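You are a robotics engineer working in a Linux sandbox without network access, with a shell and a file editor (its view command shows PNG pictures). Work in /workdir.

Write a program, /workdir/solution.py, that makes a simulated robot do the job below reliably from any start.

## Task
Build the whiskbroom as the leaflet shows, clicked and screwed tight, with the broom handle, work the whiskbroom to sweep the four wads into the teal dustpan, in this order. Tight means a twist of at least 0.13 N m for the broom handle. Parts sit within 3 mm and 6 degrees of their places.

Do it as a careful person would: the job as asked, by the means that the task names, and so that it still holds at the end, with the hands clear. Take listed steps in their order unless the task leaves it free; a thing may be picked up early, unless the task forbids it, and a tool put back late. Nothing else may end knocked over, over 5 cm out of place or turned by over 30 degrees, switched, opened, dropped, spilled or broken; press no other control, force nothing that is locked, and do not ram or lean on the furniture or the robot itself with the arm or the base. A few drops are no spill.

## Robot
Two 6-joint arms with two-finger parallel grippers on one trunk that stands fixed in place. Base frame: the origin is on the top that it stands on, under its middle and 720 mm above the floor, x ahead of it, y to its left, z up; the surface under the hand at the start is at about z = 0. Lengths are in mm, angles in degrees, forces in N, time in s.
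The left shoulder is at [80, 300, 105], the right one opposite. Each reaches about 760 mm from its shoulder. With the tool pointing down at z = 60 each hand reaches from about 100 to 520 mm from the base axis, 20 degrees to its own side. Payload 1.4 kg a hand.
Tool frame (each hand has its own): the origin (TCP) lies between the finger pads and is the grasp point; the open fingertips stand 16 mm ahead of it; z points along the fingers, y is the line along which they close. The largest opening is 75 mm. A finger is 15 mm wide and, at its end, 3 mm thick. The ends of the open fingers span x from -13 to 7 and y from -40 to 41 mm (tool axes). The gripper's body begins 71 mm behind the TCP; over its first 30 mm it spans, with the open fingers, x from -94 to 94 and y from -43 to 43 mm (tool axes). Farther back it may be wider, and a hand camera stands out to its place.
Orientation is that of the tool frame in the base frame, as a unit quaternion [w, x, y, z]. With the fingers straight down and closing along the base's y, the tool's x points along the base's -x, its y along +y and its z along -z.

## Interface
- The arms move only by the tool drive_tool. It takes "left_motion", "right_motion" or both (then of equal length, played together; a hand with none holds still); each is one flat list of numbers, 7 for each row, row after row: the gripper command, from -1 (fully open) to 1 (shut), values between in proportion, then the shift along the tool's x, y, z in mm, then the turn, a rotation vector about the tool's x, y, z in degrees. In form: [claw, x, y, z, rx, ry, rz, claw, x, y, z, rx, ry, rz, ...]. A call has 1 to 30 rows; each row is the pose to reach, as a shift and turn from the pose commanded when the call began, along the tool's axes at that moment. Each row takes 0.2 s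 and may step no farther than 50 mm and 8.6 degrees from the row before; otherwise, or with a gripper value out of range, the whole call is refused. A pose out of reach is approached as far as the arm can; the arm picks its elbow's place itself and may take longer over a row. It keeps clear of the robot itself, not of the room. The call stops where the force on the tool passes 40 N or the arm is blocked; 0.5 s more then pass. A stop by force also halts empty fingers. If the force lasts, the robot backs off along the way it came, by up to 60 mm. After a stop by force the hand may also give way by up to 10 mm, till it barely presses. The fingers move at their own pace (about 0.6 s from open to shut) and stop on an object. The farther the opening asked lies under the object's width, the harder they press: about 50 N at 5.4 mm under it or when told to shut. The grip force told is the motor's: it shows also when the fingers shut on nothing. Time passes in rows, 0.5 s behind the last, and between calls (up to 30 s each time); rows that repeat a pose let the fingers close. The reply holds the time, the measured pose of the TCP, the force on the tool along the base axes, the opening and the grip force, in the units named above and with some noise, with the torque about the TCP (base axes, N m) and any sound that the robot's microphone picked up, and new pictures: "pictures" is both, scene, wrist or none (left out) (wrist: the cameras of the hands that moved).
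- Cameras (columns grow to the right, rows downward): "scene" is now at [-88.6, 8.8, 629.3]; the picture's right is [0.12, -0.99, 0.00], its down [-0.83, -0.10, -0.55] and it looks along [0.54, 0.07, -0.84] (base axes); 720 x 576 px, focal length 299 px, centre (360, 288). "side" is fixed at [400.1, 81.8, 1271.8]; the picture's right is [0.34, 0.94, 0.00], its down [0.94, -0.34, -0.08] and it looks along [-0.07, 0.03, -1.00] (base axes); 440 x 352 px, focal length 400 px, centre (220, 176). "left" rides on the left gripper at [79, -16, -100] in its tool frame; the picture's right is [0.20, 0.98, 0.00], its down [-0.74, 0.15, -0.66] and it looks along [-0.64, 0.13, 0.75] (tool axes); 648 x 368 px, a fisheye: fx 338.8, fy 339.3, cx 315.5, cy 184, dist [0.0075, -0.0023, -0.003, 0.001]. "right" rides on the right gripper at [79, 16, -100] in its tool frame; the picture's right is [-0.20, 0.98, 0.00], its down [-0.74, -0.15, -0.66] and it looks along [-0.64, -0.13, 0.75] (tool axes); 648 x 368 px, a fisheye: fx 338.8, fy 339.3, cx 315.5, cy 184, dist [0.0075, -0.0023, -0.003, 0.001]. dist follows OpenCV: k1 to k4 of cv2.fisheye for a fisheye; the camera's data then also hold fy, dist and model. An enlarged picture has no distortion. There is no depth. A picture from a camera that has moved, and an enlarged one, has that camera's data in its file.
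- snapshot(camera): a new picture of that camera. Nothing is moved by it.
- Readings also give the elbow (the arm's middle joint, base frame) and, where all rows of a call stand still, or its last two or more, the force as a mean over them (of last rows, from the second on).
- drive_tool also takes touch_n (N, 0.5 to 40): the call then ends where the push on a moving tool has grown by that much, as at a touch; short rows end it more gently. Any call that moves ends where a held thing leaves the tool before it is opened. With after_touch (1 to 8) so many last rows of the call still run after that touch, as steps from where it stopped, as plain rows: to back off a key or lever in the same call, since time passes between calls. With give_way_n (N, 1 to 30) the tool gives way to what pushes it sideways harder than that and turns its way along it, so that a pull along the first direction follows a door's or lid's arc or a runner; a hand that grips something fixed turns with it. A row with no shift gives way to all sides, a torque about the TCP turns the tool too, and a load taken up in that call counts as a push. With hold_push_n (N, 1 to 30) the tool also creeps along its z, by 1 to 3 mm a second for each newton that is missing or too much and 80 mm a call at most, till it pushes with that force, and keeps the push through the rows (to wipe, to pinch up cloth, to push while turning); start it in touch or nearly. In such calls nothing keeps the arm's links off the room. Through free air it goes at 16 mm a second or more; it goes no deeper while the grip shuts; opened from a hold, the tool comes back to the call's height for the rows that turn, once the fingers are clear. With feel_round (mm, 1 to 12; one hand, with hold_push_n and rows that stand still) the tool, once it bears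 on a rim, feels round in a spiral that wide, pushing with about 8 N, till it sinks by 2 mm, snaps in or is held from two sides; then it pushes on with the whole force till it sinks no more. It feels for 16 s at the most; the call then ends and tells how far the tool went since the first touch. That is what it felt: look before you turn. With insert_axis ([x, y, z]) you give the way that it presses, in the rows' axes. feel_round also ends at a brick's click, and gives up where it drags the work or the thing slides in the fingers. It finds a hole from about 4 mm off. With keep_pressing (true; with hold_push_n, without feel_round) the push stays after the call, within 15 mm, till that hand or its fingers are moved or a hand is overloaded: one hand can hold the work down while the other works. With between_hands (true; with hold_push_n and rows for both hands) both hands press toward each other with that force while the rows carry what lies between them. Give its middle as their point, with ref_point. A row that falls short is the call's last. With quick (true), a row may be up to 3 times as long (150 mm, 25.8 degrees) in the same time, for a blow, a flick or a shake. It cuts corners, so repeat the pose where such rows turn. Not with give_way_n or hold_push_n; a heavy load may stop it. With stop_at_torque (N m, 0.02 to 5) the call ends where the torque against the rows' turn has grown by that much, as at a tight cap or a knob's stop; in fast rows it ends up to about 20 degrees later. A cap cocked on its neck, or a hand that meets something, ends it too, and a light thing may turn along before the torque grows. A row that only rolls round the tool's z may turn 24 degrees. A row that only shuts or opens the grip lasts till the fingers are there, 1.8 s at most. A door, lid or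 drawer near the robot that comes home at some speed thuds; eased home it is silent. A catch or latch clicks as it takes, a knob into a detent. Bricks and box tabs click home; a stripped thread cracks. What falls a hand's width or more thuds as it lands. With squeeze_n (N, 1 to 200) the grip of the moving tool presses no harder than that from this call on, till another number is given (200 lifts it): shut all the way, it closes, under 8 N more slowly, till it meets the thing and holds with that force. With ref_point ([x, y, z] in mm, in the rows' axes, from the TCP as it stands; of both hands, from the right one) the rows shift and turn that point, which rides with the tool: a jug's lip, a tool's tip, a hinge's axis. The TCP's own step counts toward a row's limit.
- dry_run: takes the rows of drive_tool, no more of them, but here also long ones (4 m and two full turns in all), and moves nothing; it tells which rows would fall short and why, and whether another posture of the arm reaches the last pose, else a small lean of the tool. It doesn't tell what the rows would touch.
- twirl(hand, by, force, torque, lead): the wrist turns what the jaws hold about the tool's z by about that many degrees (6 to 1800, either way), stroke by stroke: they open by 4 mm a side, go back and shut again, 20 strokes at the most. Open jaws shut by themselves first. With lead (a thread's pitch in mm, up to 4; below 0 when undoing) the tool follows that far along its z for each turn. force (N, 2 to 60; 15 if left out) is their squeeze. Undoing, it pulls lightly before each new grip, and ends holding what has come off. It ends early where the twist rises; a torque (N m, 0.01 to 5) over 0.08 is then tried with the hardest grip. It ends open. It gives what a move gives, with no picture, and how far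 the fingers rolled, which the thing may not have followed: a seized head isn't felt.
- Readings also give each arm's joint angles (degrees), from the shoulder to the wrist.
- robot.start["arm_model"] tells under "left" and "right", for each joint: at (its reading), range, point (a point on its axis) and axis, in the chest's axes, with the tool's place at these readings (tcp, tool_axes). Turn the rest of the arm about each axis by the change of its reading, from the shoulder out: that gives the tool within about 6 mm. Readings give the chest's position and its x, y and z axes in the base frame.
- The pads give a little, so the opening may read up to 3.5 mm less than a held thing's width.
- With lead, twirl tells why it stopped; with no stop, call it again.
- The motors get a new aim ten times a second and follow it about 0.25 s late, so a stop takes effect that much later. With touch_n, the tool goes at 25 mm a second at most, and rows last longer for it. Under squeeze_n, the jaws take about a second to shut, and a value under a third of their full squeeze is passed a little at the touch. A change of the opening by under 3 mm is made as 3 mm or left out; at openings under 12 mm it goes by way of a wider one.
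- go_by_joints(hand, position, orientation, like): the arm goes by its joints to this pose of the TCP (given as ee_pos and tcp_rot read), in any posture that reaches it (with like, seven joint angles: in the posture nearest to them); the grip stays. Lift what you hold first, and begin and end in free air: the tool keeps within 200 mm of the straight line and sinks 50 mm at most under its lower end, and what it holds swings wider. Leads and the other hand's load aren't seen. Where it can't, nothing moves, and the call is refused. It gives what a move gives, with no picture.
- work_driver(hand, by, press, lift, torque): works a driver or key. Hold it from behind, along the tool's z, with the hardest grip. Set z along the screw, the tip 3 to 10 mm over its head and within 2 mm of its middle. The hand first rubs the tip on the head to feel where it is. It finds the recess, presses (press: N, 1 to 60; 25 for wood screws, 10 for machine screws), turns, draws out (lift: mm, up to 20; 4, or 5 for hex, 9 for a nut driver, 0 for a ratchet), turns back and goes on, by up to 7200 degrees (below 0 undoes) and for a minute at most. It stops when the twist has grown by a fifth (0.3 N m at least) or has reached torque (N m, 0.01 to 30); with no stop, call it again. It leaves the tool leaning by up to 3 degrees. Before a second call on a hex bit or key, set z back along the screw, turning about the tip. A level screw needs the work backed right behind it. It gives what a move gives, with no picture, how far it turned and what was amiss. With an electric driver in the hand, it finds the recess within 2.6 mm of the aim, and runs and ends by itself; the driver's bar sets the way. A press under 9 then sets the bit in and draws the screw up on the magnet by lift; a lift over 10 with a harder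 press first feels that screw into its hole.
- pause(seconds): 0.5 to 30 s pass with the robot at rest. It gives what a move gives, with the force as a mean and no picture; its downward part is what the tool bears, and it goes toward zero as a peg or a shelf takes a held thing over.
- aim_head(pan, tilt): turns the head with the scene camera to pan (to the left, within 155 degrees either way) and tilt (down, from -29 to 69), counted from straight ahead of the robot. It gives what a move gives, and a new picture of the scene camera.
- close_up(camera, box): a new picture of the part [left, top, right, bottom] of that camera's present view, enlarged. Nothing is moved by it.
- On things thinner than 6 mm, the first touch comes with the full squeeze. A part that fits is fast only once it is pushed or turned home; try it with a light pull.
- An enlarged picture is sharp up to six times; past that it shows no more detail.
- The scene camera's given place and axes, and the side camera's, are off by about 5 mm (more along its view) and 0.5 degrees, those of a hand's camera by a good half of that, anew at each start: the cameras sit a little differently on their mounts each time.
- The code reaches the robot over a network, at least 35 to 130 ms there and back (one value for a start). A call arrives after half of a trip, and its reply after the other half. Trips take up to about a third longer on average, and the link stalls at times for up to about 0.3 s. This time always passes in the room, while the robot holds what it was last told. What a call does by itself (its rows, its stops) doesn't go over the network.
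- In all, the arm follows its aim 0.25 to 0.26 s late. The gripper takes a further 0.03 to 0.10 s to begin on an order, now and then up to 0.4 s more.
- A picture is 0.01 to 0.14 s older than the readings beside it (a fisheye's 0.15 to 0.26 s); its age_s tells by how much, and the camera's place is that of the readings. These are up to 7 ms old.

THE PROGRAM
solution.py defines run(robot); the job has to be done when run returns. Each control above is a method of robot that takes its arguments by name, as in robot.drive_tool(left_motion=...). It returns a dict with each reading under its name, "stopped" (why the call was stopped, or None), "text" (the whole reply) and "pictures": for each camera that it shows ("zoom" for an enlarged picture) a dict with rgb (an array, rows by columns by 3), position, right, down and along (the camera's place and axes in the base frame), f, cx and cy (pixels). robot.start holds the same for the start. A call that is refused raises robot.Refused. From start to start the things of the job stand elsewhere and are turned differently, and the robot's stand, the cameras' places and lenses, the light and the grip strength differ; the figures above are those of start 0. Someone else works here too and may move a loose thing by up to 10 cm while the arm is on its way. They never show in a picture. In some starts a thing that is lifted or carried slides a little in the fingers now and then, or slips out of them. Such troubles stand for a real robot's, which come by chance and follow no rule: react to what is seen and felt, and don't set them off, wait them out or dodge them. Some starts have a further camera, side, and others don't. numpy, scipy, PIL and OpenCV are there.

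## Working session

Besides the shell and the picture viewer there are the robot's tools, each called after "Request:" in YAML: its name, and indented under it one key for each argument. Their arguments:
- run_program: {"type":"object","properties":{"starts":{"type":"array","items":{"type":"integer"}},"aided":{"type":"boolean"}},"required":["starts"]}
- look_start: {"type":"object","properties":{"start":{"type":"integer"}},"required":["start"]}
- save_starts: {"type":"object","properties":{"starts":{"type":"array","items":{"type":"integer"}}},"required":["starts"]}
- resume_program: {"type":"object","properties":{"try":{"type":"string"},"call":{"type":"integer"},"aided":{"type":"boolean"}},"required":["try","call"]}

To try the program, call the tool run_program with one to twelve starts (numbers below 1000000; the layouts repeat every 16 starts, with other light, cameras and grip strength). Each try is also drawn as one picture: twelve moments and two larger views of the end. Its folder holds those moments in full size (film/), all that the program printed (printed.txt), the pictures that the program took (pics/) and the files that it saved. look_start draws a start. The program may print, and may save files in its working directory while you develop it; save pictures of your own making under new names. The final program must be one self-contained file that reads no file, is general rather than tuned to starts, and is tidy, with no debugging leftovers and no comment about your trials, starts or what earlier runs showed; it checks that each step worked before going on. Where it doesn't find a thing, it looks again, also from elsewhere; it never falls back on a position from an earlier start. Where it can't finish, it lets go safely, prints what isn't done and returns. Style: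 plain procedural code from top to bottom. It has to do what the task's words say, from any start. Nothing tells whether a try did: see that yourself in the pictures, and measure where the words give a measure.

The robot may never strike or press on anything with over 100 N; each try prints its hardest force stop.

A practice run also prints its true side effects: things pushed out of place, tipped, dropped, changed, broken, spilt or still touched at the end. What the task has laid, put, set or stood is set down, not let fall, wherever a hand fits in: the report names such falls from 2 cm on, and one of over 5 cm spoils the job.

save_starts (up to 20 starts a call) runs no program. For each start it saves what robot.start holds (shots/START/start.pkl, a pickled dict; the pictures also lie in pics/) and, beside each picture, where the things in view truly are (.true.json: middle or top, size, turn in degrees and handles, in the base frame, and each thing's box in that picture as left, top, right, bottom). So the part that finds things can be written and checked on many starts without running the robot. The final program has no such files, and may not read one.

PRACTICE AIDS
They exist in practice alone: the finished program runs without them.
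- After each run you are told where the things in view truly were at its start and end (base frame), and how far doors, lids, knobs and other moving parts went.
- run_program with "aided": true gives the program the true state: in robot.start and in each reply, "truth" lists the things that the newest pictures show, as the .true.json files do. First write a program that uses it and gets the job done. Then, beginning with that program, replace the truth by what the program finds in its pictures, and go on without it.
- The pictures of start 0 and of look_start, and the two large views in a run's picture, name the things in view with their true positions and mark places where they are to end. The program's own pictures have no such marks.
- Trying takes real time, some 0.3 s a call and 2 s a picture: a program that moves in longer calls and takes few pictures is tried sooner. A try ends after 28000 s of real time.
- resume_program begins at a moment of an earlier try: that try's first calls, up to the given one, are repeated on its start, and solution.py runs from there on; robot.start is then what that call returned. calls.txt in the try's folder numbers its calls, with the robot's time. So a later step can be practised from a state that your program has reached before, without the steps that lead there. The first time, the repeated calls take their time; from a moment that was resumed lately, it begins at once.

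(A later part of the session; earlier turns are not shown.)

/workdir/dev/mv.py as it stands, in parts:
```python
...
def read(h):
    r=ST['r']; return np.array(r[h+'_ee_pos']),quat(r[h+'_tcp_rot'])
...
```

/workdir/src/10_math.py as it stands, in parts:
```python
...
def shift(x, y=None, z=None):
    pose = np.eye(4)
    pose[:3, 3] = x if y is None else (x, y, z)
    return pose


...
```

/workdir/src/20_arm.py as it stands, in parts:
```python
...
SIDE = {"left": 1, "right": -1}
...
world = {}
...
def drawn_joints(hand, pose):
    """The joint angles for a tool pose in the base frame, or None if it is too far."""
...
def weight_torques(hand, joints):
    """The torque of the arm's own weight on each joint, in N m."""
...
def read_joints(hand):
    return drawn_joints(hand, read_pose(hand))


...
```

```bash
cd /workdir; ls; wc -l src/* dev/*; cat src/10_math.py src/20_arm.py
```

```text
dev
pics
runs
shots
solution.py
src
start0
v
    120 src/10_math.py
    157 src/20_arm.py
    100 src/30_shapes.py
    189 src/40_see.py
     42 dev/base.py
     31 dev/exp1.py
    117 dev/fit.py
     47 dev/kin.py
     33 dev/mv.py
     15 dev/ov.py
     12 dev/ov2.py
     11 dev/poses0.pkl
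   6625 dev/poses1.pkl
      8 dev/t1.py
      9 dev/t2.py
     10 dev/t3.py
     14 dev/t4.py
     31 dev/t5.py
     26 dev/t6.py
     24 dev/t7.py
     16 dev/t8.py
     19 dev/t9.py
     19 dev/viz.py
   7675 total
"""Build the whiskbroom in its jig and sweep the wads into the dustpan.

Lengths are in mm and angles in degrees. A pose is a 4 x 4 matrix. All places are
kept in the kit's frame: its origin is on the table under the middle of the jig,
x points away from the robot, y along the bristle bar to the left, and z up.
Each arm learns where it truly is in that frame from its own camera's pictures.
"""
import math

import cv2
import numpy as np
from scipy.optimize import least_squares, minimize
from scipy.spatial import ConvexHull


class Trouble(Exception):
    """A step could not be done; the message says which."""


# ---------------------------------------------------------------- poses

UP = np.array([0.0, 0.0, 1.0])


def unit(v):
    v = np.asarray(v, float)
    return v / np.maximum(np.linalg.norm(v, axis=-1, keepdims=True), 1e-12)


def length(v):
    return float(np.linalg.norm(v))


def wrap(angle, period=360.0):
    return (angle + period / 2) % period - period / 2


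def heading(v):
    return math.degrees(math.atan2(v[1], v[0]))


def angle_between(a, b):
    return math.degrees(math.acos(np.clip(unit(a) @ unit(b), -1, 1)))


def shift(x, y=None, z=None):
    pose = np.eye(4)
    pose[:3, 3] = x if y is None else (x, y, z)
    return pose


def turn(vector):
    pose = np.eye(4)
    pose[:3, :3] = cv2.Rodrigues(np.radians(np.asarray(vector, float)))[0]
    return pose


def turn_x(angle):
    return turn([angle, 0, 0])


def turn_y(angle):
    return turn([0, angle, 0])


def turn_z(angle):
    return turn([0, 0, angle])


def turn_vector(pose):
    """The rotation vector of a pose."""
    r = pose[:3, :3]
    v = np.array([r[2, 1] - r[1, 2], r[0, 2] - r[2, 0], r[1, 0] - r[0, 1]]) / 2
    sine, cosine = length(v), (np.trace(r) - 1) / 2
    if cosine < -0.99:
        return np.degrees(cv2.Rodrigues(np.ascontiguousarray(r))[0].ravel())
    return unit(v) * math.degrees(math.atan2(sine, cosine))


def inverse(pose):
    back = np.eye(4)
    back[:3, :3] = pose[:3, :3].T
    back[:3, 3] = -pose[:3, :3].T @ pose[:3, 3]
    return back


def carry(pose, points):
    return np.asarray(points, float) @ pose[:3, :3].T + pose[:3, 3]


def nudged(pose, change):
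    """The pose shifted and turned about its own origin, along the outer axes."""
    new = pose.copy()
    new[:3, :3] = turn(change[3:6])[:3, :3] @ pose[:3, :3]
    new[:3, 3] += change[:3]
    return new


def change_between(a, b):
    """The change that nudges pose a to pose b."""
    return np.r_[b[:3, 3] - a[:3, 3], turn_vector(b[:3, :3] @ a[:3, :3].T)]


def frame(origin, z, x):
    """The pose with this origin and z axis whose x axis is nearest to x."""
    pose = shift(origin)
    pose[:3, 2] = unit(z)
    pose[:3, 1] = unit(np.cross(z, x))
    pose[:3, 0] = np.cross(pose[:3, 1], pose[:3, 2])
    return pose


def leaning(point, toward, lean):
    """A tool pose with level jaws that leans from straight down toward a heading.

    With a lean above zero the camera is on the lower side.
    """
    return shift(point) @ turn_z(toward) @ turn_y(180 - lean)


# ---------------------------------------------------------------- arm model

SIDE = {"left": 1, "right": -1}
OTHER = {"left": "right", "right": "left"}
JOINT_RANGE = np.array([[-148, 173], [-88, 118], [2, 175], [-88, 88], [2, 178], [-118, 118.0]])
WRIST_TO_TOOL = np.array([44, 0, 166.2])
LINK_MASS = (0, 1.47, 0.98, 0.47, 0.4, 0.7)
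FRICTION_LAG = np.array([0.2, 0.3, 0.35, 0.55, 0.55, 0.65])

# An arm's calibration: base pose, joint offsets, camera mount, sag per N m, play.
BASE, OFFSET, MOUNT, SAG, PLAY = (slice(6 * i, 6 * i + 6) for i in range(5))
CALIBRATION_GUESS = np.r_[[0] * 18, 0, 0.04, 0.04, 0.3, 0.6, 0, -0.04, -0.02, -0.02, -0.05, -0.1, -0.2]
CALIBRATION_DOUBT = np.r_[200, 200, 5, 1, 1, 20, 0.01, [2.5] * 5, 3, 3, 3, 0.25, 0.25, 0.25,
                          0.001, 0.04, 0.05, 0.15, 0.3, 0.001, [0.04] * 6]

arms = {}
world = {}


def links(hand, joints):
    """The poses of the six links and of the tool by the drawing, in the base frame."""
    s = SIDE[hand]
    steps = (shift(60, 300 * s, 104.9) @ turn_z(-s * joints[0]),
             shift(20, 0, 0) @ turn_y(joints[1]),
             shift(0, 0, 264) @ turn_y(joints[2]),
             shift(-60, 0, 245) @ turn_y(joints[3]),
             shift(0, 0, 74) @ turn_x(-s * (joints[4] - 90)),
             turn_z(-s * joints[5]),
             shift(WRIST_TO_TOOL))
    poses = [steps[0]]
    for step in steps[1:]:
        poses.append(poses[-1] @ step)
    return poses


def drawn_joints(hand, pose):
    """The joint angles for a tool pose in the base frame, or None if it is too far."""
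    s = SIDE[hand]
    wrist = carry(pose, -WRIST_TO_TOOL) - [60, 300 * s, 104.9]
    swing = heading(wrist)
    m = turn_z(-swing)[:3, :3] @ pose[:3, :3]
    pitch = math.atan2(m[0, 2], m[2, 2]) % (2 * math.pi)
    out = math.hypot(wrist[0], wrist[1]) - 20 - 74 * math.sin(pitch)
    high = wrist[2] - 74 * math.cos(pitch)
    forearm = math.hypot(60, 245)
    cosine = (out ** 2 + high ** 2 - 264 ** 2 - forearm ** 2) / (2 * 264 * forearm)
    if abs(cosine) > 1:
        return None
    bend = math.acos(cosine)
    shoulder = math.atan2(out, high) - math.atan2(forearm * math.sin(bend), 264 + forearm * cosine)
    elbow = bend + math.atan2(60, 245)
    sideways = math.asin(np.clip(m[1, 2], -1, 1))
    return np.degrees([-s * math.radians(swing), shoulder, elbow, pitch - shoulder - elbow,
                       math.pi / 2 + s * sideways, -s * math.atan2(m[1, 0], m[1, 1])])


def joint_axes(hand, poses):
    s = SIDE[hand]
    return np.array([-s * poses[0][:3, 2], poses[1][:3, 1], poses[2][:3, 1], poses[3][:3, 1],
                     -s * poses[4][:3, 0], -s * poses[5][:3, 2]])


def weight_torques(hand, joints):
    """The torque of the arm's own weight on each joint, in N m."""
    poses = links(hand, joints)
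    at = np.array([pose[:3, 3] for pose in poses[:6]])
    centres = np.array([at[0], (at[1] + at[2]) / 2, (at[2] + at[3]) / 2, 0.3 * at[3] + 0.7 * at[4],
                        carry(poses[5], [0, 0, 10]), carry(poses[5], [5, 0, 90])])
    levers = np.array([LINK_MASS[i:] @ (centres[i:] - at[i]) for i in range(6)])
    return (joint_axes(hand, poses) * np.cross(levers, -9.81 * UP)).sum(1) / 1000


def base_pose(calibration):
    return nudged(np.eye(4), calibration[BASE])


def true_links(hand, joints):
    """Where the links and the tool truly are when the joints read like this."""
    c = arms[hand]["calibration"]
    base = base_pose(c)
    return [base @ pose for pose in links(hand, joints + c[OFFSET] + c[SAG] * weight_torques(hand, joints))]


def tool_at(hand, joints):
    return true_links(hand, joints)[-1]


def joints_for(hand, pose, spare=1.5):
    """The joint readings that truly bring the tool to a pose, or None if it is out of reach."""
    c = arms[hand]["calibration"]
    joints = drawn_joints(hand, inverse(base_pose(c)) @ pose)
    if joints is None:
        return None
    joints = joints - c[OFFSET]
    if joint_room(joints) < spare - 1:
        return None
    joints = joints - c[SAG] * weight_torques(hand, joints)
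    return joints if joint_room(joints) >= spare else None


def joint_room(joints):
    """How far the nearest joint is from its end stop; a stretched elbow counts as one."""
    return min((joints - JOINT_RANGE[:, 0]).min(), (JOINT_RANGE[:, 1] - joints).min(), joints[2] - 24)


def read_pose(hand):
    """The tool's pose in the base frame as the motors tell it."""
    reading = world["reading"]
    w, *v = unit(reading[hand + "_tcp_rot"])
    return shift(reading[hand + "_ee_pos"]) @ turn(unit(v) * 2 * math.degrees(math.atan2(length(v), w)))


def read_joints(hand):
    return drawn_joints(hand, read_pose(hand))


def arm_state(hand):
    """The joint readings, the weight on each joint and the side from which each is pulled."""
    joints = read_joints(hand)
    return joints, weight_torques(hand, joints), np.tanh((arms[hand]["aim"] - joints) / 0.2)


def tool_in_state(hand, state, c):
    joints, torques, pull = state
    return base_pose(c) @ links(hand, joints + c[OFFSET] + c[SAG] * torques + c[PLAY] * pull)[-1]


def camera_mount(hand, c):
    return nudged(arms[hand]["mount"], c[MOUNT])


def tool_now(hand):
    return tool_in_state(hand, arm_state(hand), arms[hand]["calibration"])


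def opening(hand):
    return world["reading"][hand + "_width"]


def recalibrate(hand):
    """Fit the arm's calibration to all camera poses that were measured on the kit."""
    arm = arms[hand]

    def misfit(c):
        mount = camera_mount(hand, c)
        rows = [(c - CALIBRATION_GUESS) / CALIBRATION_DOUBT]
        for state, camera, weight in arm["fixes"]:
            row = weight @ change_between(camera, tool_in_state(hand, state, c) @ mount)
            rows.append(row / (1 + row @ row / 20) ** 0.25)
        if "mount seen" in arm:
            rows.append(arm["mount seen"][1] @ change_between(arm["mount seen"][0], mount))
        return np.concatenate(rows)

    arm["calibration"] = least_squares(misfit, arm["calibration"], x_scale=np.minimum(CALIBRATION_DOUBT, 3),
                                       max_nfev=8).x
```

```bash
cd /workdir; cat src/30_shapes.py src/40_see.py; cat dev/mv.py dev/viz.py
```

```text
# ---------------------------------------------------------------- shapes
# A solid is a convex body: its corners, its planes and its edges with the two faces at each.


def solid(corners):
    corners = np.asarray(corners, float)
    hull = ConvexHull(corners)
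    edges, faces = [], []
    for i, triangle in enumerate(hull.simplices):
        for k, j in enumerate(hull.neighbors[i]):
            if j > i and hull.equations[i, :3] @ hull.equations[j, :3] < 0.9999:
                edges.append(corners[np.delete(triangle, k)])
                faces.append(hull.equations[[i, j], :3])
    return {"corners": corners[hull.vertices], "planes": np.unique(hull.equations.round(5), axis=0),
            "edges": np.array(edges), "faces": np.array(faces)}


def block(xs, ys, zs):
    return solid([(x, y, z) for x in xs for y in ys for z in zs])


def box(half_x, half_y, z0, z1, x=0.0, y=0.0):
    return block((x - half_x, x + half_x), (y - half_y, y + half_y), (z0, z1))


def circle(radius, z, sides=24):
    a = np.arange(sides) * 2 * np.pi / sides
    return np.c_[radius * np.cos(a), radius * np.sin(a), np.full(sides, z)]


def drum(*rings, sides=24):
    """A round solid through rings given as (radius, z)."""
    return solid(np.vstack([circle(radius, z, sides) for radius, z in rings]))


def outline(points):
    """The edges of a closed polygon."""
    points = np.asarray(points, float)
    return np.stack([points, np.roll(points, -1, 0)], 1)


def rectangle(half_x, half_y, z, x=0.0, y=0.0):
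    return outline([(x + a * half_x, y + b * half_y, z) for a, b in ((-1, -1), (1, -1), (1, 1), (-1, 1))])


def placed_planes(shape, pose):
    """The planes of each solid of a shape that stands at a pose."""
    out = []
    for body in shape:
        normals = body["planes"][:, :3] @ pose[:3, :3].T
        out.append(np.c_[normals, body["planes"][:, 3] - normals @ pose[:3, 3]])
    return out


def ray_span(planes, origin, rays):
    """How far along each ray it enters and leaves a solid."""
    slope = rays @ planes[:, :3].T
    slope[np.abs(slope) < 1e-9] = 1e-9
    t = -(planes[:, :3] @ origin + planes[:, 3]) / slope
    return np.where(slope < 0, t, -1e9).max(1), np.where(slope > 0, t, 1e9).min(1)


def hidden(solids, eye, points, depth=0.7):
    """Which points lie behind one of the solids as seen from the eye."""
    far = np.linalg.norm(points - eye, axis=1)
    rays = (points - eye) / far[:, None]
    out = np.zeros(len(points), bool)
    for planes in solids:
        enter, leave = ray_span(planes, eye, rays)
        out |= np.minimum(leave, far) - np.maximum(enter, 0) > depth
    return out


def finger_corners(width, side, pad=0.0):
    shape = [(7, 0, 16), (7, 3, 16), (-9, 0, 16), (-9, 3, 16), (7, 0, -72), (7, 30, -72), (7, 30, -50),
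             (-92, 0, -72), (-92, 24, -72), (-92, 0, -52)]
    return np.array([(x + math.copysign(pad, x), side * (width / 2 + y + (pad if y else -pad)), z + pad)
                     for x, y, z in shape])


def gripper_shape(width, pad=2.0):
    return [block((-96, 9), (-52, 52), (-200, -60))] + [solid(finger_corners(width, s, pad)) for s in (-1, 1)]


# The kit.
MAT_TOP = 9.3
BAR_TOP = 101.0
HOLDER_TOP = 46.0
SLOTS = [25.5 * (i - 2.5) for i in range(6)]
HOLDERS = [(x, y) for x in (-150, -40) for y in (155, 215, 275)]
MAT = box(119.8, 299.6, 0, MAT_TOP, x=-90.1)
POSTS = [box(24, 9, MAT_TOP, 97, y=y) for y in (-89, 89)]
HOLDER_BLOCKS = [box(12, 16.8, MAT_TOP, HOLDER_TOP, x, y) for x, y in HOLDERS]
BAR = [box(15, 88, 89, BAR_TOP)]
BAR_LINES = np.vstack([rectangle(15, 88, BAR_TOP)] + [rectangle(5.9, 10.85, BAR_TOP, y=y) for y in SLOTS])
GRID_LINES = np.array([[(-30.4 + 50 * i, -295, MAT_TOP), (-30.4 + 50 * i, 295, MAT_TOP)] for i in range(-3, 2)]
                      + [[(-205, 29.6 + 50 * i, MAT_TOP), (25, 29.6 + 50 * i, MAT_TOP)] for i in range(-6, 6)])
MAT_LINES = rectangle(119.8, 299.6, MAT_TOP, x=-90.1)


# ---------------------------------------------------------------- pictures


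def call(control, **arguments):
    """Use one of the robot's controls and keep its readings."""
    reply = getattr(world["robot"], control)(**arguments)
    if "left_ee_pos" in reply:
        world["reading"] = reply
    return reply


def take_picture(hand, target=None, radius=0.0):
    """An enlarged picture by a hand's camera of a ball round the target, or a wide one."""
    arm = arms[hand]
    state = arm_state(hand)
    tool = tool_in_state(hand, state, arm["calibration"])
    camera = tool @ camera_mount(hand, arm["calibration"])
    window = [60, 0, 570, 200]
    if target is not None:
        lens = world["robot"].start["pictures"][hand]
        seen = carry(inverse(camera), target)
        off_axis = math.atan2(length(seen[:2]), seen[2])
        u, v = unit(seen[:2]) * off_axis * lens["f"] + (lens["cx"], lens["cy"])
        height, width = lens["rgb"].shape[:2]
        half = np.clip(math.atan2(radius, length(seen)) * lens["f"] + max(0, 8 - v), 40, 300)
        u, v = np.clip(u, half, width - half), np.clip(v, 8, height - 8)
        tall = min(half, v, height - v)
        window = [int(round(x)) for x in (u - half, v - tall, u + half, v + tall)]
    shot = call("close_up", camera=hand, box=window)["pictures"]["zoom"]
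    view = {"hand": hand, "state": state, "camera": camera, "opening": opening(hand), "rgb": shot["rgb"],
            "f": shot["f"], "centre": np.array([shot["cx"], shot["cy"]]),
            "size": np.array(shot["rgb"].shape[1::-1])}
    view["log"] = np.log(cv2.GaussianBlur(shot["rgb"].astype(np.float32), (0, 0), 0.8) + 20)
    return view


def project(view, points, camera=None):
    seen = carry(inverse(view["camera"] if camera is None else camera), points)
    return seen[..., :2] / np.maximum(seen[..., 2:], 1e-3) * view["f"] + view["centre"]


def rays_through(view, pixels):
    return unit(np.c_[(pixels - view["centre"]) / view["f"], np.ones(len(pixels))] @ view["camera"][:3, :3].T)


def in_picture(view, pixels, border=0):
    return ((pixels > border) & (pixels < view["size"] - border)).all(-1)


def sample(image, pixels):
    """The image's values at pixels given in an array of any shape."""
    flat = pixels.reshape(-1, 2) - 0.5
    grid = np.resize(flat, (len(flat) // 1000 + 1, 1000, 2)).astype(np.float32)
    values = cv2.remap(image, grid[..., 0], grid[..., 1], cv2.INTER_LINEAR, borderMode=cv2.BORDER_REPLICATE)
    return values.reshape((-1,) + image.shape[2:])[:len(flat)].reshape(pixels.shape[:-1] + image.shape[2:])


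def own_gripper(view):
    """The solids of the gripper that carries the view's camera."""
    mount = camera_mount(view["hand"], arms[view["hand"]]["calibration"])
    return placed_planes(gripper_shape(view["opening"]), view["camera"] @ inverse(mount))


def find_edges(view, lines, screens, reach, thin=False, spacing=14):
    """Look up to reach pixels to both sides of lines in space for an edge or a thin bright line.

    Gives for each find the point on its line, the pixel found and the direction of the
    search, and the number of places that were tried.
    """
    eye = view["camera"][:3, 3]
    spans = lines[:, 1] - lines[:, 0]
    in_pixels = (np.linalg.norm(np.cross(spans, unit(lines.mean(1) - eye)), axis=1) * view["f"]
                 / np.linalg.norm(lines.mean(1) - eye, axis=1))
    counts = np.clip(in_pixels / spacing, 1, 80).astype(int)
    which = np.repeat(np.arange(len(lines)), counts)
    part = np.concatenate([(np.arange(n) + 0.5) / n for n in counts])
    points = lines[which, 0] + spans[which] * part[:, None]
    pixels = project(view, points)
    keep = in_picture(view, pixels, 8) & (in_pixels[which] > 2)
    keep[keep] = ~hidden(screens, eye, points[keep])
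    which, points, pixels = which[keep], points[keep], pixels[keep]
    if not len(points):
        return points, pixels, pixels, 0
    along = unit(project(view, points + 0.5 * unit(spans[which])) - pixels)
    across = along[:, ::-1] * (1, -1)
    wide = 1 + int(thin and view["f"] > 600) + int(thin and view["f"] > 1200)
    steps = np.arange(-reach - 3 * wide, reach + 3.01 * wide, 0.5)
    strip = along * np.minimum(spacing / 2, 0.35 * in_pixels[which])[:, None]
    profile = sample(view["log"], pixels[:, None, None] + across[:, None, None] * steps[:, None, None]
                     + strip[:, None, None] * np.linspace(-1, 1, 9)[:, None]).mean(2)
    middle = np.arange(6 * wide, len(steps) - 6 * wide)
    if thin:
        grey = profile.mean(2)
        strength = grey[:, middle] - np.maximum(grey[:, middle - 5 * wide], grey[:, middle + 5 * wide])
    else:
        strength = np.linalg.norm(profile[:, middle + 2] - profile[:, middle - 2], axis=2)
    steps = steps[middle]
    best = np.clip((strength * (1 - 0.4 * (steps / reach) ** 2)).argmax(1), 1, len(steps) - 2)
    before, peak, after = (strength[np.arange(len(best)), best + i] for i in (-1, 0, 1))
    found = steps[best] + 0.5 * np.clip(0.5 * (before - after) / np.minimum(before - 2 * peak + after, -1e-9), -1, 1)
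    good = (peak >= before) & (peak >= after) & ((0.012 < peak) & (peak < 0.15) if thin else peak > 0.06)
    return points[good], (pixels + across * found[:, None])[good], across[good], len(points)


def robust_fit(misfit, size, scale, prior):
    """Gauss-Newton from zero with Cauchy weights: the solution, its misfit and its information."""
    x = np.zeros(size)
    for _ in range(4):
        error, held = misfit(x), prior(x)
        slopes = np.array([(misfit(x + d) - error) / 0.01 for d in np.eye(size) * 0.01]).T
        stiff = np.array([(prior(x + d) - held) / 0.01 for d in np.eye(size) * 0.01]).T
        weighted = slopes.T / (1 + (error / scale) ** 2)
        information = weighted @ slopes
        x = x - np.linalg.solve(information + stiff.T @ stiff, weighted @ error + stiff.T @ held)
    return x, misfit(x), information


# ---------------------------------------------------------------- finding the kit

def warmth(view):
    """How much redder than blue each pixel is, counted from the grey of the gripper."""
    smooth = cv2.GaussianBlur(view["rgb"].astype(np.float32), (0, 0), 1.5) + 4
    warm = np.log(smooth[..., 0] / smooth[..., 2])
    pixels = np.mgrid[4:view["size"][0]:8, 4:view["size"][1]:8].T.astype(float)
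    eye = view["camera"][:3, 3]
    covered = hidden(own_gripper(view), eye, eye + 400 * rays_through(view, pixels.reshape(-1, 2)))
    free = cv2.resize((~covered).reshape(pixels.shape[:2]).astype(np.float32), tuple(view["size"]))
    return warm - np.median(warm[free < 0.1]), free


def rough_fix(view, searches):
    """Bring the view's camera near its true pose by the colours of the kit and the table.

    Each search is a list of values for each of the six ways in which the camera can be off.
    """
    bodies = ([(MAT, 0.0), (box(190, 400, -10, 0, x=-110), 0.65), (BAR[0], 1.1)]
              + [(body, 0.7) for body in POSTS + HOLDER_BLOCKS]
              + [(box(6, 10, HOLDER_TOP, 84, x, y), 0.9) for x, y in HOLDERS]
              + [(box(9, 12, 84, 106, x, y), 0.0) for x, y in HOLDERS])
    warm, free = warmth(view)
    for search in searches:
        eye = view["camera"][:3, 3]
        rays = rays_through(view, np.mgrid[-60:view["size"][0] + 60:13, -60:view["size"][1] + 60:13].T.reshape(-1, 2))
        depth, expected = np.full(len(rays), 1e9), np.zeros(len(rays))
        for body, colour in bodies:
            enter, leave = ray_span(body["planes"], eye, rays)
            nearer = (enter < leave) & (enter > 0) & (enter < depth)
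            depth[nearer], expected[nearer] = enter[nearer], colour
        points, expected = (eye + rays * depth[:, None])[depth < 800], expected[depth < 800]
        cameras = [nudged(view["camera"], change) for change in np.array(np.meshgrid(*search)).reshape(6, -1).T]
        costs = []
        for camera in cameras:
            pixels = project(view, points, camera)
            weight = sample(free, pixels) * in_picture(view, pixels)
            costs.append((weight @ np.minimum(np.abs(sample(warm, pixels) - expected), 0.4) + 6) / (weight.sum() + 20))
        view["camera"] = cameras[int(np.argmin(costs))]


def fine_fix(view, reaches, doubt):
    """Fit the view's camera pose to the lines of the mat and the bar.

    doubt is how far the pose may be off beforehand. Gives the share of the expected
    lines that were found, and the information that the picture holds about the pose.
    """
    expected = view["camera"]
    stiffness = 1 / np.repeat(doubt, 3)
    edges = MAT_LINES if world["bar covered"] else np.vstack([MAT_LINES, BAR_LINES])
    for reach in reaches:
        screens = all_solids() + own_gripper(view)
        finds = [find_edges(view, GRID_LINES, screens, reach, thin=True), find_edges(view, edges, screens, reach)]
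        points, pixels, across = (np.vstack([find[i] for find in finds]) for i in range(3))
        if len(points) < 20:
            view["camera"] = expected
            return 0.0, None
        camera = view["camera"]
        change, error, information = robust_fit(
            lambda x: ((project(view, points, nudged(camera, x)) - pixels) * across).sum(1), 6, reach / 4,
            lambda x: stiffness * change_between(expected, nudged(camera, x)))
        view["camera"] = nudged(camera, change)
    return (np.abs(error) < reach / 3).sum() / (finds[0][3] + finds[1][3]), information


def keep_fix(view, information):
    """Add a measured camera pose to those by which its arm is calibrated."""
    spread = np.linalg.inv(information + 1e-4 * np.eye(6)) + np.diag([0.3] * 3 + [0.07] * 3) ** 2
    arms[view["hand"]]["fixes"].append((view["state"], view["camera"], np.linalg.cholesky(np.linalg.inv(spread)).T))
    recalibrate(view["hand"])


ST={'cmd':{},'grip':{'left':-1,'right':-1},'r':None}
LOG=[]
def note(r,tag=''):
    ST['r']=r
    LOG.append({'tag':tag,**{k:v for k,v in r.items() if k not in('pictures','arm_model')},'cmd':dict(ST['cmd'])})
    return r
def read(h):
    r=ST['r']; return np.array(r[h+'_ee_pos']),quat(r[h+'_tcp_rot'])
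def joints(h): return np.array(ST['r'][h+'_joint angles'])[[0,1,3,4,5,6]]
def play(robot,h,poses,grip=None,**kw):
    if grip is not None: ST['grip'][h]=grip
    for i in range(0,len(poses),30):
        p0,R0=ST['cmd'][h]
        rows=[]
        for p,R in poses[i:i+30]:
            rows+=[float(ST['grip'][h]),*map(float,R0.T@(p-p0)),*map(float,logR(R0.T@R))]
        r=robot.drive_tool(**{h+'_motion':rows},pictures='none',**kw)
        ST['cmd'][h]=poses[i:i+30][-1]
        note(r,'drive')
        if r['stopped']:
            print('STOP',r['stopped']); ST['cmd'][h]=read(h); break
    return r
def jpath(h,a,b,mm=35,deg=7):
    qa,qb=ik(h,*a),ik(h,*b); n=1
    while True:
        P=[fk(h,qa+(qb-qa)*k/n) for k in range(n+1)]
        if all(np.linalg.norm(x[0]-y[0])<mm and np.linalg.norm(logR(x[1].T@y[1]))<deg for x,y in zip(P,P[1:])): return P[1:]
        n+=1
def lpath(a,b,mm=30,deg=7):
    w=logR(b[1]@a[1].T); n=int(max(np.linalg.norm(b[0]-a[0])/mm,np.linalg.norm(w)/deg))+1
    return [(a[0]+(b[0]-a[0])*k/n,rv(w*k/n)@a[1]) for k in range(1,n+1)]
def zoom(robot,h,box):
    r=robot.close_up(camera=h,box=[int(x) for x in box]); return r['pictures']['zoom']
from base import *
def cam(z):
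    return np.array(z['position']),np.array([z['right'],z['down'],z['along']]).T
def proj(z,X,pose=None):
    p,R=pose or cam(z); c=(np.asarray(X,float)-p)@R
    return c[...,:2]/c[...,2:]*z['f']+[z['cx'],z['cy']]
def top(z,h=9,x=(150,520),y=(-350,400),s=1,pose=None):
    X,Y=np.meshgrid(np.arange(x[1],x[0],-1/s),np.arange(y[1],y[0],-1/s),indexing='ij')
    P=np.dstack([X,Y,X*0+h]); p,R=pose or cam(z)
    u=proj(z,P,pose).astype('f4'); u[((P-p)@R)[...,2]<1]=-9
    return cv2.remap(z['rgb'],u[...,0],u[...,1],cv2.INTER_LINEAR)
def sheet(ims,n,name,scale=1):
    ims=[cv2.resize(i,None,fx=scale,fy=scale,interpolation=cv2.INTER_AREA) if scale!=1 else i for i in ims]
    H=max(i.shape[0] for i in ims);W=max(i.shape[1] for i in ims)
    out=np.zeros((H*((len(ims)+n-1)//n),W*n,3),'u1')
    for k,i in enumerate(ims):
        if i.ndim==2:i=np.dstack([i]*3)
        out[k//n*H:k//n*H+i.shape[0],k%n*W:k%n*W+i.shape[1]]=i
    cv2.imwrite('/workdir/v/'+name+'.png',out[...,::-1])
```

View /workdir/start0/pics/000_scene.png

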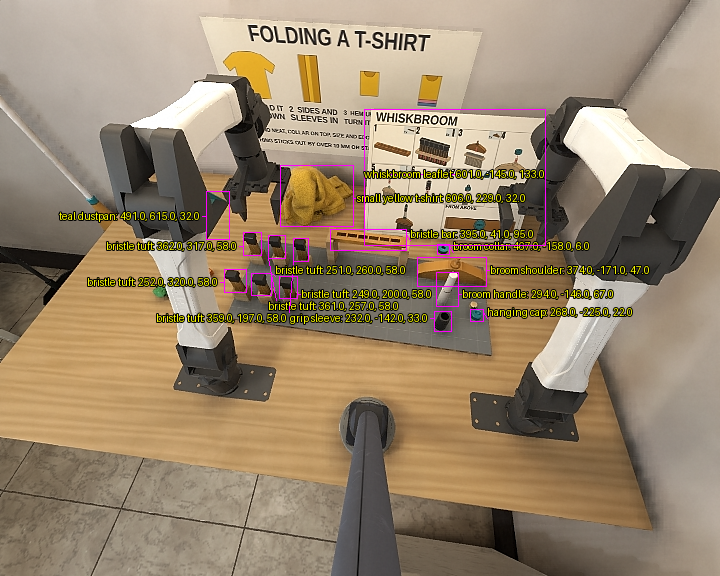

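```bash
cd /workdir; ls v runs runs/006_start7 | head -80; cat shots/1/pics/000_scene.true.json | head -c 2500; cat dev/t9.py; cat solution.py | tail -30
```

```text
runs:
002_start0
004_start3
005_start1
006_start23
006_start7

runs/006_start7:
calls.txt
data.pkl
film
film.png
pics
printed.txt
solution.py

v:
a.png
ov0.png
ov1.png
ov2.png
ov3.png
side.png
{"time_s": 0.0, "things": [{"name": "bristle bar", "centre": [392.0, 36.0, 95.0], "size": [176.0, 30.0, 12.0], "yaw": -89.0, "tilt": 0, "foot_top_z": [89.0, 101.0], "box": [352, 193, 369, 231]}, {"name": "broom collar", "centre": [246.0, -154.0, 15.0], "size": [29.0, 29.0, 12.0], "yaw": -104.0, "tilt": 0, "foot_top_z": [9.0, 21.0], "box": [424, 181, 437, 194]}, {"name": "grip sleeve", "centre": [458.0, -228.0, 24.0], "size": [25.0, 25.0, 47.0], "yaw": -178.0, "tilt": 0, "foot_top_z": [0.0, 47.0], "box": [334, 144, 346, 166]}, {"name": "bristle tuft", "centre": [348.0, 311.0, 58.0], "size": [24.0, 18.0, 97.0], "yaw": -89.0, "tilt": 0, "foot_top_z": [9.0, 106.0], "box": [368, 348, 379, 375]}, {"name": "bristle tuft", "centre": [349.0, 251.0, 58.0], "size": [24.0, 18.0, 97.0], "yaw": -89.0, "tilt": 0, "foot_top_z": [9.0, 106.0], "box": [370, 318, 380, 345]}, {"name": "bristle tuft", "centre": [350.0, 191.0, 58.0], "size": [24.0, 18.0, 97.0], "yaw": -89.0, "tilt": 0, "foot_top_z": [9.0, 106.0], "box": [372, 289, 382, 317]}, {"name": "bristle tuft", "centre": [238.0, 309.0, 58.0], "size": [24.0, 18.0, 97.0], "yaw": -89.0, "tilt": 0, "foot_top_z": [9.0, 106.0], "box": [430, 352, 443, 379]}, {"name": "bristle tuft", "centre": [239.0, 249.0, 58.0], "size": [24.0, 18.0, 97.0], "yaw": -89.0, "tilt": 0, "foot_top_z": [9.0, 106.0], "box": [430, 321, 442, 348]}, {"name": "bristle tuft", "centre": [240.0, 189.0, 58.0], "size": [24.0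, 18.0, 97.0], "yaw": -89.0, "tilt": 0, "foot_top_z": [9.0, 106.0], "box": [430, 292, 442, 320]}, {"name": "broom shoulder", "centre": [381.0, -177.0, 47.0], "size": [166.0, 30.0, 76.0], "yaw": -89.0, "tilt": 0, "foot_top_z": [9.0, 85.0], "box": [364, 146, 380, 206]}, {"name": "broom handle", "centre": [300.0, -155.0, 67.0], "size": [21.0, 21.0, 115.0], "yaw": -89.0, "tilt": 0, "foot_top_z": [9.0, 124.0], "box": [402, 148, 414, 190]}, {"name": "hanging cap", "centre": [253.0, -307.0, 13.0], "size": [25.0, 25.0, 26.0], "yaw": -16.0, "tilt": 0, "foot_top_z": [0.0, 26.0], "box": [423, 134, 434, 146]}, {"name": "teal dustpan", "centre": [514.0, 498.0, 32.0], "size": [260.0, 190.0, 64.0], "yaw": -180.0, "tilt": 0, "foot_top_z": [0.0, 64.0], "handles": [[591.0, 498.0, 49.0]], "box": [187, 407, 349, 537]}, {"name": "orange tissue wad", "centre": [340.0, 446.0, 13.0], "size": [36.0, 31.0, 27.0], "yaw": 157.0, "tilt": 21, "foot_top_z": [-8.0, 34.0], "box": [363, 438, 383, 459]}, {"name": "red tissue wad", "centre": [263.0, 437.0, 13.0], "size": [36.0,from base import *
BARS=[(395,41,-2),(392,36,1),(365,40,0),(432,39,-1),(448,29,7),(415,40,0),(465,40,0),(408,56,1),(448,-8,-3),(366,36,-4),(465,-10,0),(444,14,4)]
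def m(h,b,p,az,t,roll):
    R=Rz(b[2]); return margin(h,R@p+[b[0],b[1],0],R@toolR(az,t,roll))
for name,az,roll in(('A below',-90,0),('A top',-90,180),('B',0,0)):
    print(name)
    for b in BARS:
        def rng(p,z):
            ok=[t for t in range(0,91,2) if min(m('left',b,np.array([*p,zz]),az,t,roll) for zz in z)>3]
            return f'{min(ok)}-{max(ok)}' if ok else '--'
        print(b,'slots',[rng((0,y),(110,205)) for y in(-64,-13,13,64)],'tufts',[rng(p,(108,150)) for p in((-150,155),(-150,275),(-40,155),(-40,275))])
print('right stack')
for b in BARS:
    out=[]
    for z in(140,195,270,300):
        best=min((t,az) for t in range(0,91,2) for az in range(-30,121,10) if m('right',b,np.array([0,0,z]),az,t,0)>3); out.append(best)
    ok=[t for t in range(0,91,2) if m('right',b,np.array([0,0,150]),90,t,0)>3]
    ok2=[t for t in range(0,91,2) if m('right',b,np.array([0,0,150]),90,t,180)>3]
    print(b,out,'shoulder along',min(ok),min(ok2+[99]))
def safe(h,p,R):
    B=p+BODY@R.T
    return B[:,2].min()>140 and (B[:,0]-0.25*B[:,2]).max()<470 and B[:,0].min()>110 and (B[:,1]*SIGN[h]).min()>-90 and B[:,1].min()>-430
def run(robot):
    note(robot.start,'start'); rng=np.random.default_rng(1); pics=[]
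    for h in SIGN: ST['cmd'][h]=read(h)
    park={h:fk(h,[-10,0,75,60,90,0]) for h in SIGN}
    for h in SIGN:
        p,R=read(h)
        play(robot,h,lpath((p,R),(p+[0,0,60],Ry(-15)@R)))
        p,R=park[h]; q=Rot.from_matrix(R).as_quat()[[3,0,1,2]]
        r=robot.go_by_joints(hand=h,position=p.tolist(),orientation=q.tolist()); ST['cmd'][h]=park[h]; note(r,'gbj'); print(r['text'],p)
    for h in SIGN:
        n=0
        while n<30:
            p=rng.uniform([220,-120,150],[480,350,330])*[1,SIGN[h],1]
            R=toolR(rng.uniform(-130,130),rng.uniform(0,55))
            R=R@Rz(rng.uniform(-180,180))
            if margin(h,p,R)<4 or not safe(h,p,R): continue
            c=p+R@CAM_P[h]; a=R@unit([-.45,.1*SIGN[h],.89])
            if a[2]>-.6: continue
            g=c+a*(9-c[2])/a[2]
            if not(200<g[0]<400 and -150<g[1]<200): continue
            path=jpath(h,ST['cmd'][h],(p,R))
            if not all(safe(h,*x) for x in path[3:]): continue
            play(robot,h,path+[path[-1]]*2)
            pm,Rm=read(h); print(h,n,joints(h),'dq',joints(h)-ik(h,p,R),'dp',pm-p,ST['r'][h+'_force'],ST['r']['t'])
            z=zoom(robot,h,[60,0,570,200]); pics.append((h,len(LOG)-1,z)); n+=1
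        play(robot,h,jpath(h,ST['cmd'][h],park[h]))
    pickle.dump((LOG,pics),open('data.pkl','wb'))
```

```bash
cd /workdir; cat dev/base.py | head -42; cat > dev/t10.py <<'E'
import sys,pickle
sys.path.insert(0,'/workdir/dev')
import numpy as np
np.set_printoptions(precision=2,suppress=True,linewidth=150)
exec(open('/workdir/src/10_math.py').read());exec(open('/workdir/src/20_arm.py').read())
for s in (7,23):
    LOG,pics=pickle.load(open(f'/workdir/runs/006_start{s}/data.pkl','rb'))
    for H in SIDE:
        rows=[];prev=None
        for h,i,z in pics:
            if h!=H: continue
            world['reading']=LOG[i]; q=read_joints(h)
            p,R=LOG[i]['cmd'][h]; T=shift(p);T[:3,:3]=R; a=drawn_joints(h,T)
            if prev is not None: rows.append((a-q,np.sign(a-prev)*(abs(a-prev)>2),weight_torques(h,q)))
            prev=a
        E,S,Tq=map(np.array,zip(*rows))
        print(s,H)
        for j in range(6):
            m=S[:,j]!=0
            A=np.c_[S[m,j],Tq[m,j],np.ones(m.sum())]
            x=np.linalg.lstsq(A,E[m,j],rcond=1e-3)[0]
            print('  ',j,x,'rms %.3f'%np.std(A@x-E[m,j]),'tq',Tq[:,j].min().round(1),Tq[:,j].max().round(1))
E
python3 dev/t10.py; cat runs/006_start7/calls.txt | sed -n 1,12p | cut -c1-200
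```

```text
import numpy as np, cv2, pickle
from scipy.spatial.transform import Rotation as Rot
np.set_printoptions(precision=1,suppress=True,linewidth=170)
SIGN={'left':1,'right':-1}
LIM=np.array([[-148,173],[-88,118],[2,175],[-88,88],[2,178],[-118,118.]])
DOWN=np.array([[-1,0,0],[0,1,0],[0,0,-1.]])
CAM_P={'left':np.array([79,-16,-100.]),'right':np.array([79,16,-100.])}
def rv(v): return Rot.from_rotvec(np.radians(v)).as_matrix()
def Rx(a): return rv([a,0,0])
def Ry(a): return rv([0,a,0])
def Rz(a): return rv([0,0,a])
def logR(R): return np.degrees(Rot.from_matrix(R).as_rotvec())
def quat(q): return Rot.from_quat([q[1],q[2],q[3],q[0]]).as_matrix()
def unit(v): v=np.array(v,float); return v/np.linalg.norm(v)
def fk(h,q,full=False):
    s=SIGN[h]
    R=Rz(-s*q[0]); p=np.array([60,300.*s,104.9]); P=[p]; A=[R@[0,0,-s]]
    p=p+R@[20,0,0]; P.append(p); A.append(R[:,1]); R=R@Ry(q[1])
    p=p+R@[0,0,264]; P.append(p); A.append(R[:,1]); R=R@Ry(q[2])
    p=p+R@[-60,0,245]; P.append(p); A.append(R[:,1]); R=R@Ry(q[3])
    p=p+R@[0,0,74]; P.append(p); A.append(-s*R[:,0]); R=R@Rx(-s*(q[4]-90))
    P.append(p); A.append(-s*R[:,2]); R=R@Rz(-s*q[5])
    p=p+R@[44,0,166.2]
    return (p,R,np.array(P),np.array(A)) if full else (p,R)
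def ik(h,p,R):
    s=SIGN[h]
    w=p-R@[44,0,166.2]-[60,300*s,104.9]
    az=np.degrees(np.arctan2(w[1],w[0]))
    M=Rz(-az)@R
    b=-np.degrees(np.arcsin(np.clip(M[1,2],-1,1))); pitch=np.degrees(np.arctan2(M[0,2],M[2,2]))%360
    c=np.degrees(np.arctan2(M[1,0],M[1,1]))
    u=np.hypot(w[0],w[1])-20-74*np.sin(np.radians(pitch)); v=w[2]-74*np.cos(np.radians(pitch))
    L=np.hypot(60,245); D=np.hypot(u,v); k=(D*D-264**2-L*L)/(2*264*L)
    if abs(k)>1: return None
    e=np.arccos(k); q1=np.degrees(np.arctan2(u,v)-np.arctan2(L*np.sin(e),264+L*k)); q2=np.degrees(e+np.arctan2(60,245))
    return np.array([-s*az,q1,q2,pitch-q1-q2,90-s*b,-s*c])
def margin(h,p,R):
    q=ik(h,p,R)
    return -99 if q is None else np.minimum(q-LIM[:,0],LIM[:,1]-q).min()
def toolR(az,tilt,roll=0):
    """tool leaning by tilt toward azimuth az; roll 0: camera underneath"""
    return Rz(az)@Ry(-tilt)@DOWN@Rz(roll)
7 left
   0 [0.09 0.   0.07] rms 0.211 tq 0.0 0.0
   1 [ 0.11 -0.01  0.1 ] rms 0.185 tq 1.2 8.0
   2 [ 0.    0.2  -1.17] rms 0.230 tq 4.9 5.9
   3 [ 0.55 -0.19  0.08] rms 0.254 tq -0.2 1.1
   4 [ 0.62 -0.5   0.03] rms 0.183 tq -0.3 0.5
   5 [ 0.58 -0.41  0.05] rms 0.262 tq -0.0 0.0
7 right
   0 [0.03 0.   0.03] rms 0.142 tq 0.0 0.0
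   1 [ 0.25 -0.03  0.1 ] rms 0.173 tq 0.4 8.2
   2 [ 0.16 -0.21  1.2 ] rms 0.239 tq 5.1 5.7
   3 [ 0.47 -0.25 -0.01] rms 0.206 tq 0.0 0.9
   4 [ 0.34 -0.62  0.07] rms 0.133 tq -0.2 0.5
   5 [0.73 6.55 0.03] rms 0.196 tq -0.0 0.0
23 left
   0 [-0.01  0.    0.05] rms 0.215 tq 0.0 0.0
   1 [ 0.23 -0.02  0.09] rms 0.194 tq 1.2 8.0
   2 [ 0.28 -0.2   1.04] rms 0.288 tq 4.9 5.9
   3 [ 0.61  0.18 -0.22] rms 0.220 tq -0.2 1.1
   4 [ 0.55 -0.36  0.03] rms 0.195 tq -0.3 0.5
   5 [ 0.53 -4.72  0.11] rms 0.203 tq -0.0 0.0
23 right
   0 [0.04 0.   0.01] rms 0.144 tq 0.0 0.0
   1 [0.13 0.02 0.  ] rms 0.233 tq 0.4 8.1
   2 [ 0.04  0.12 -0.81] rms 0.334 tq 5.1 5.7
   3 [ 0.49 -0.41  0.2 ] rms 0.170 tq 0.0 0.9
   4 [ 0.42 -0.48  0.  ] rms 0.150 tq -0.2 0.5
   5 [ 0.6  -0.67  0.  ] rms 0.210 tq -0.0 0.0
1 1.2 s drive_tool
2 2.1 s go_by_joints
3 3.3 s drive_tool
4 4.2 s go_by_joints
5 9.2 s drive_tool
6 9.2 s close_up
7 15.9 s drive_tool
8 17.6 s drive_tool
9 17.7 s close_up
10 19.9 s drive_tool
11 19.9 s close_up
12 22.4 s drive_tool
```

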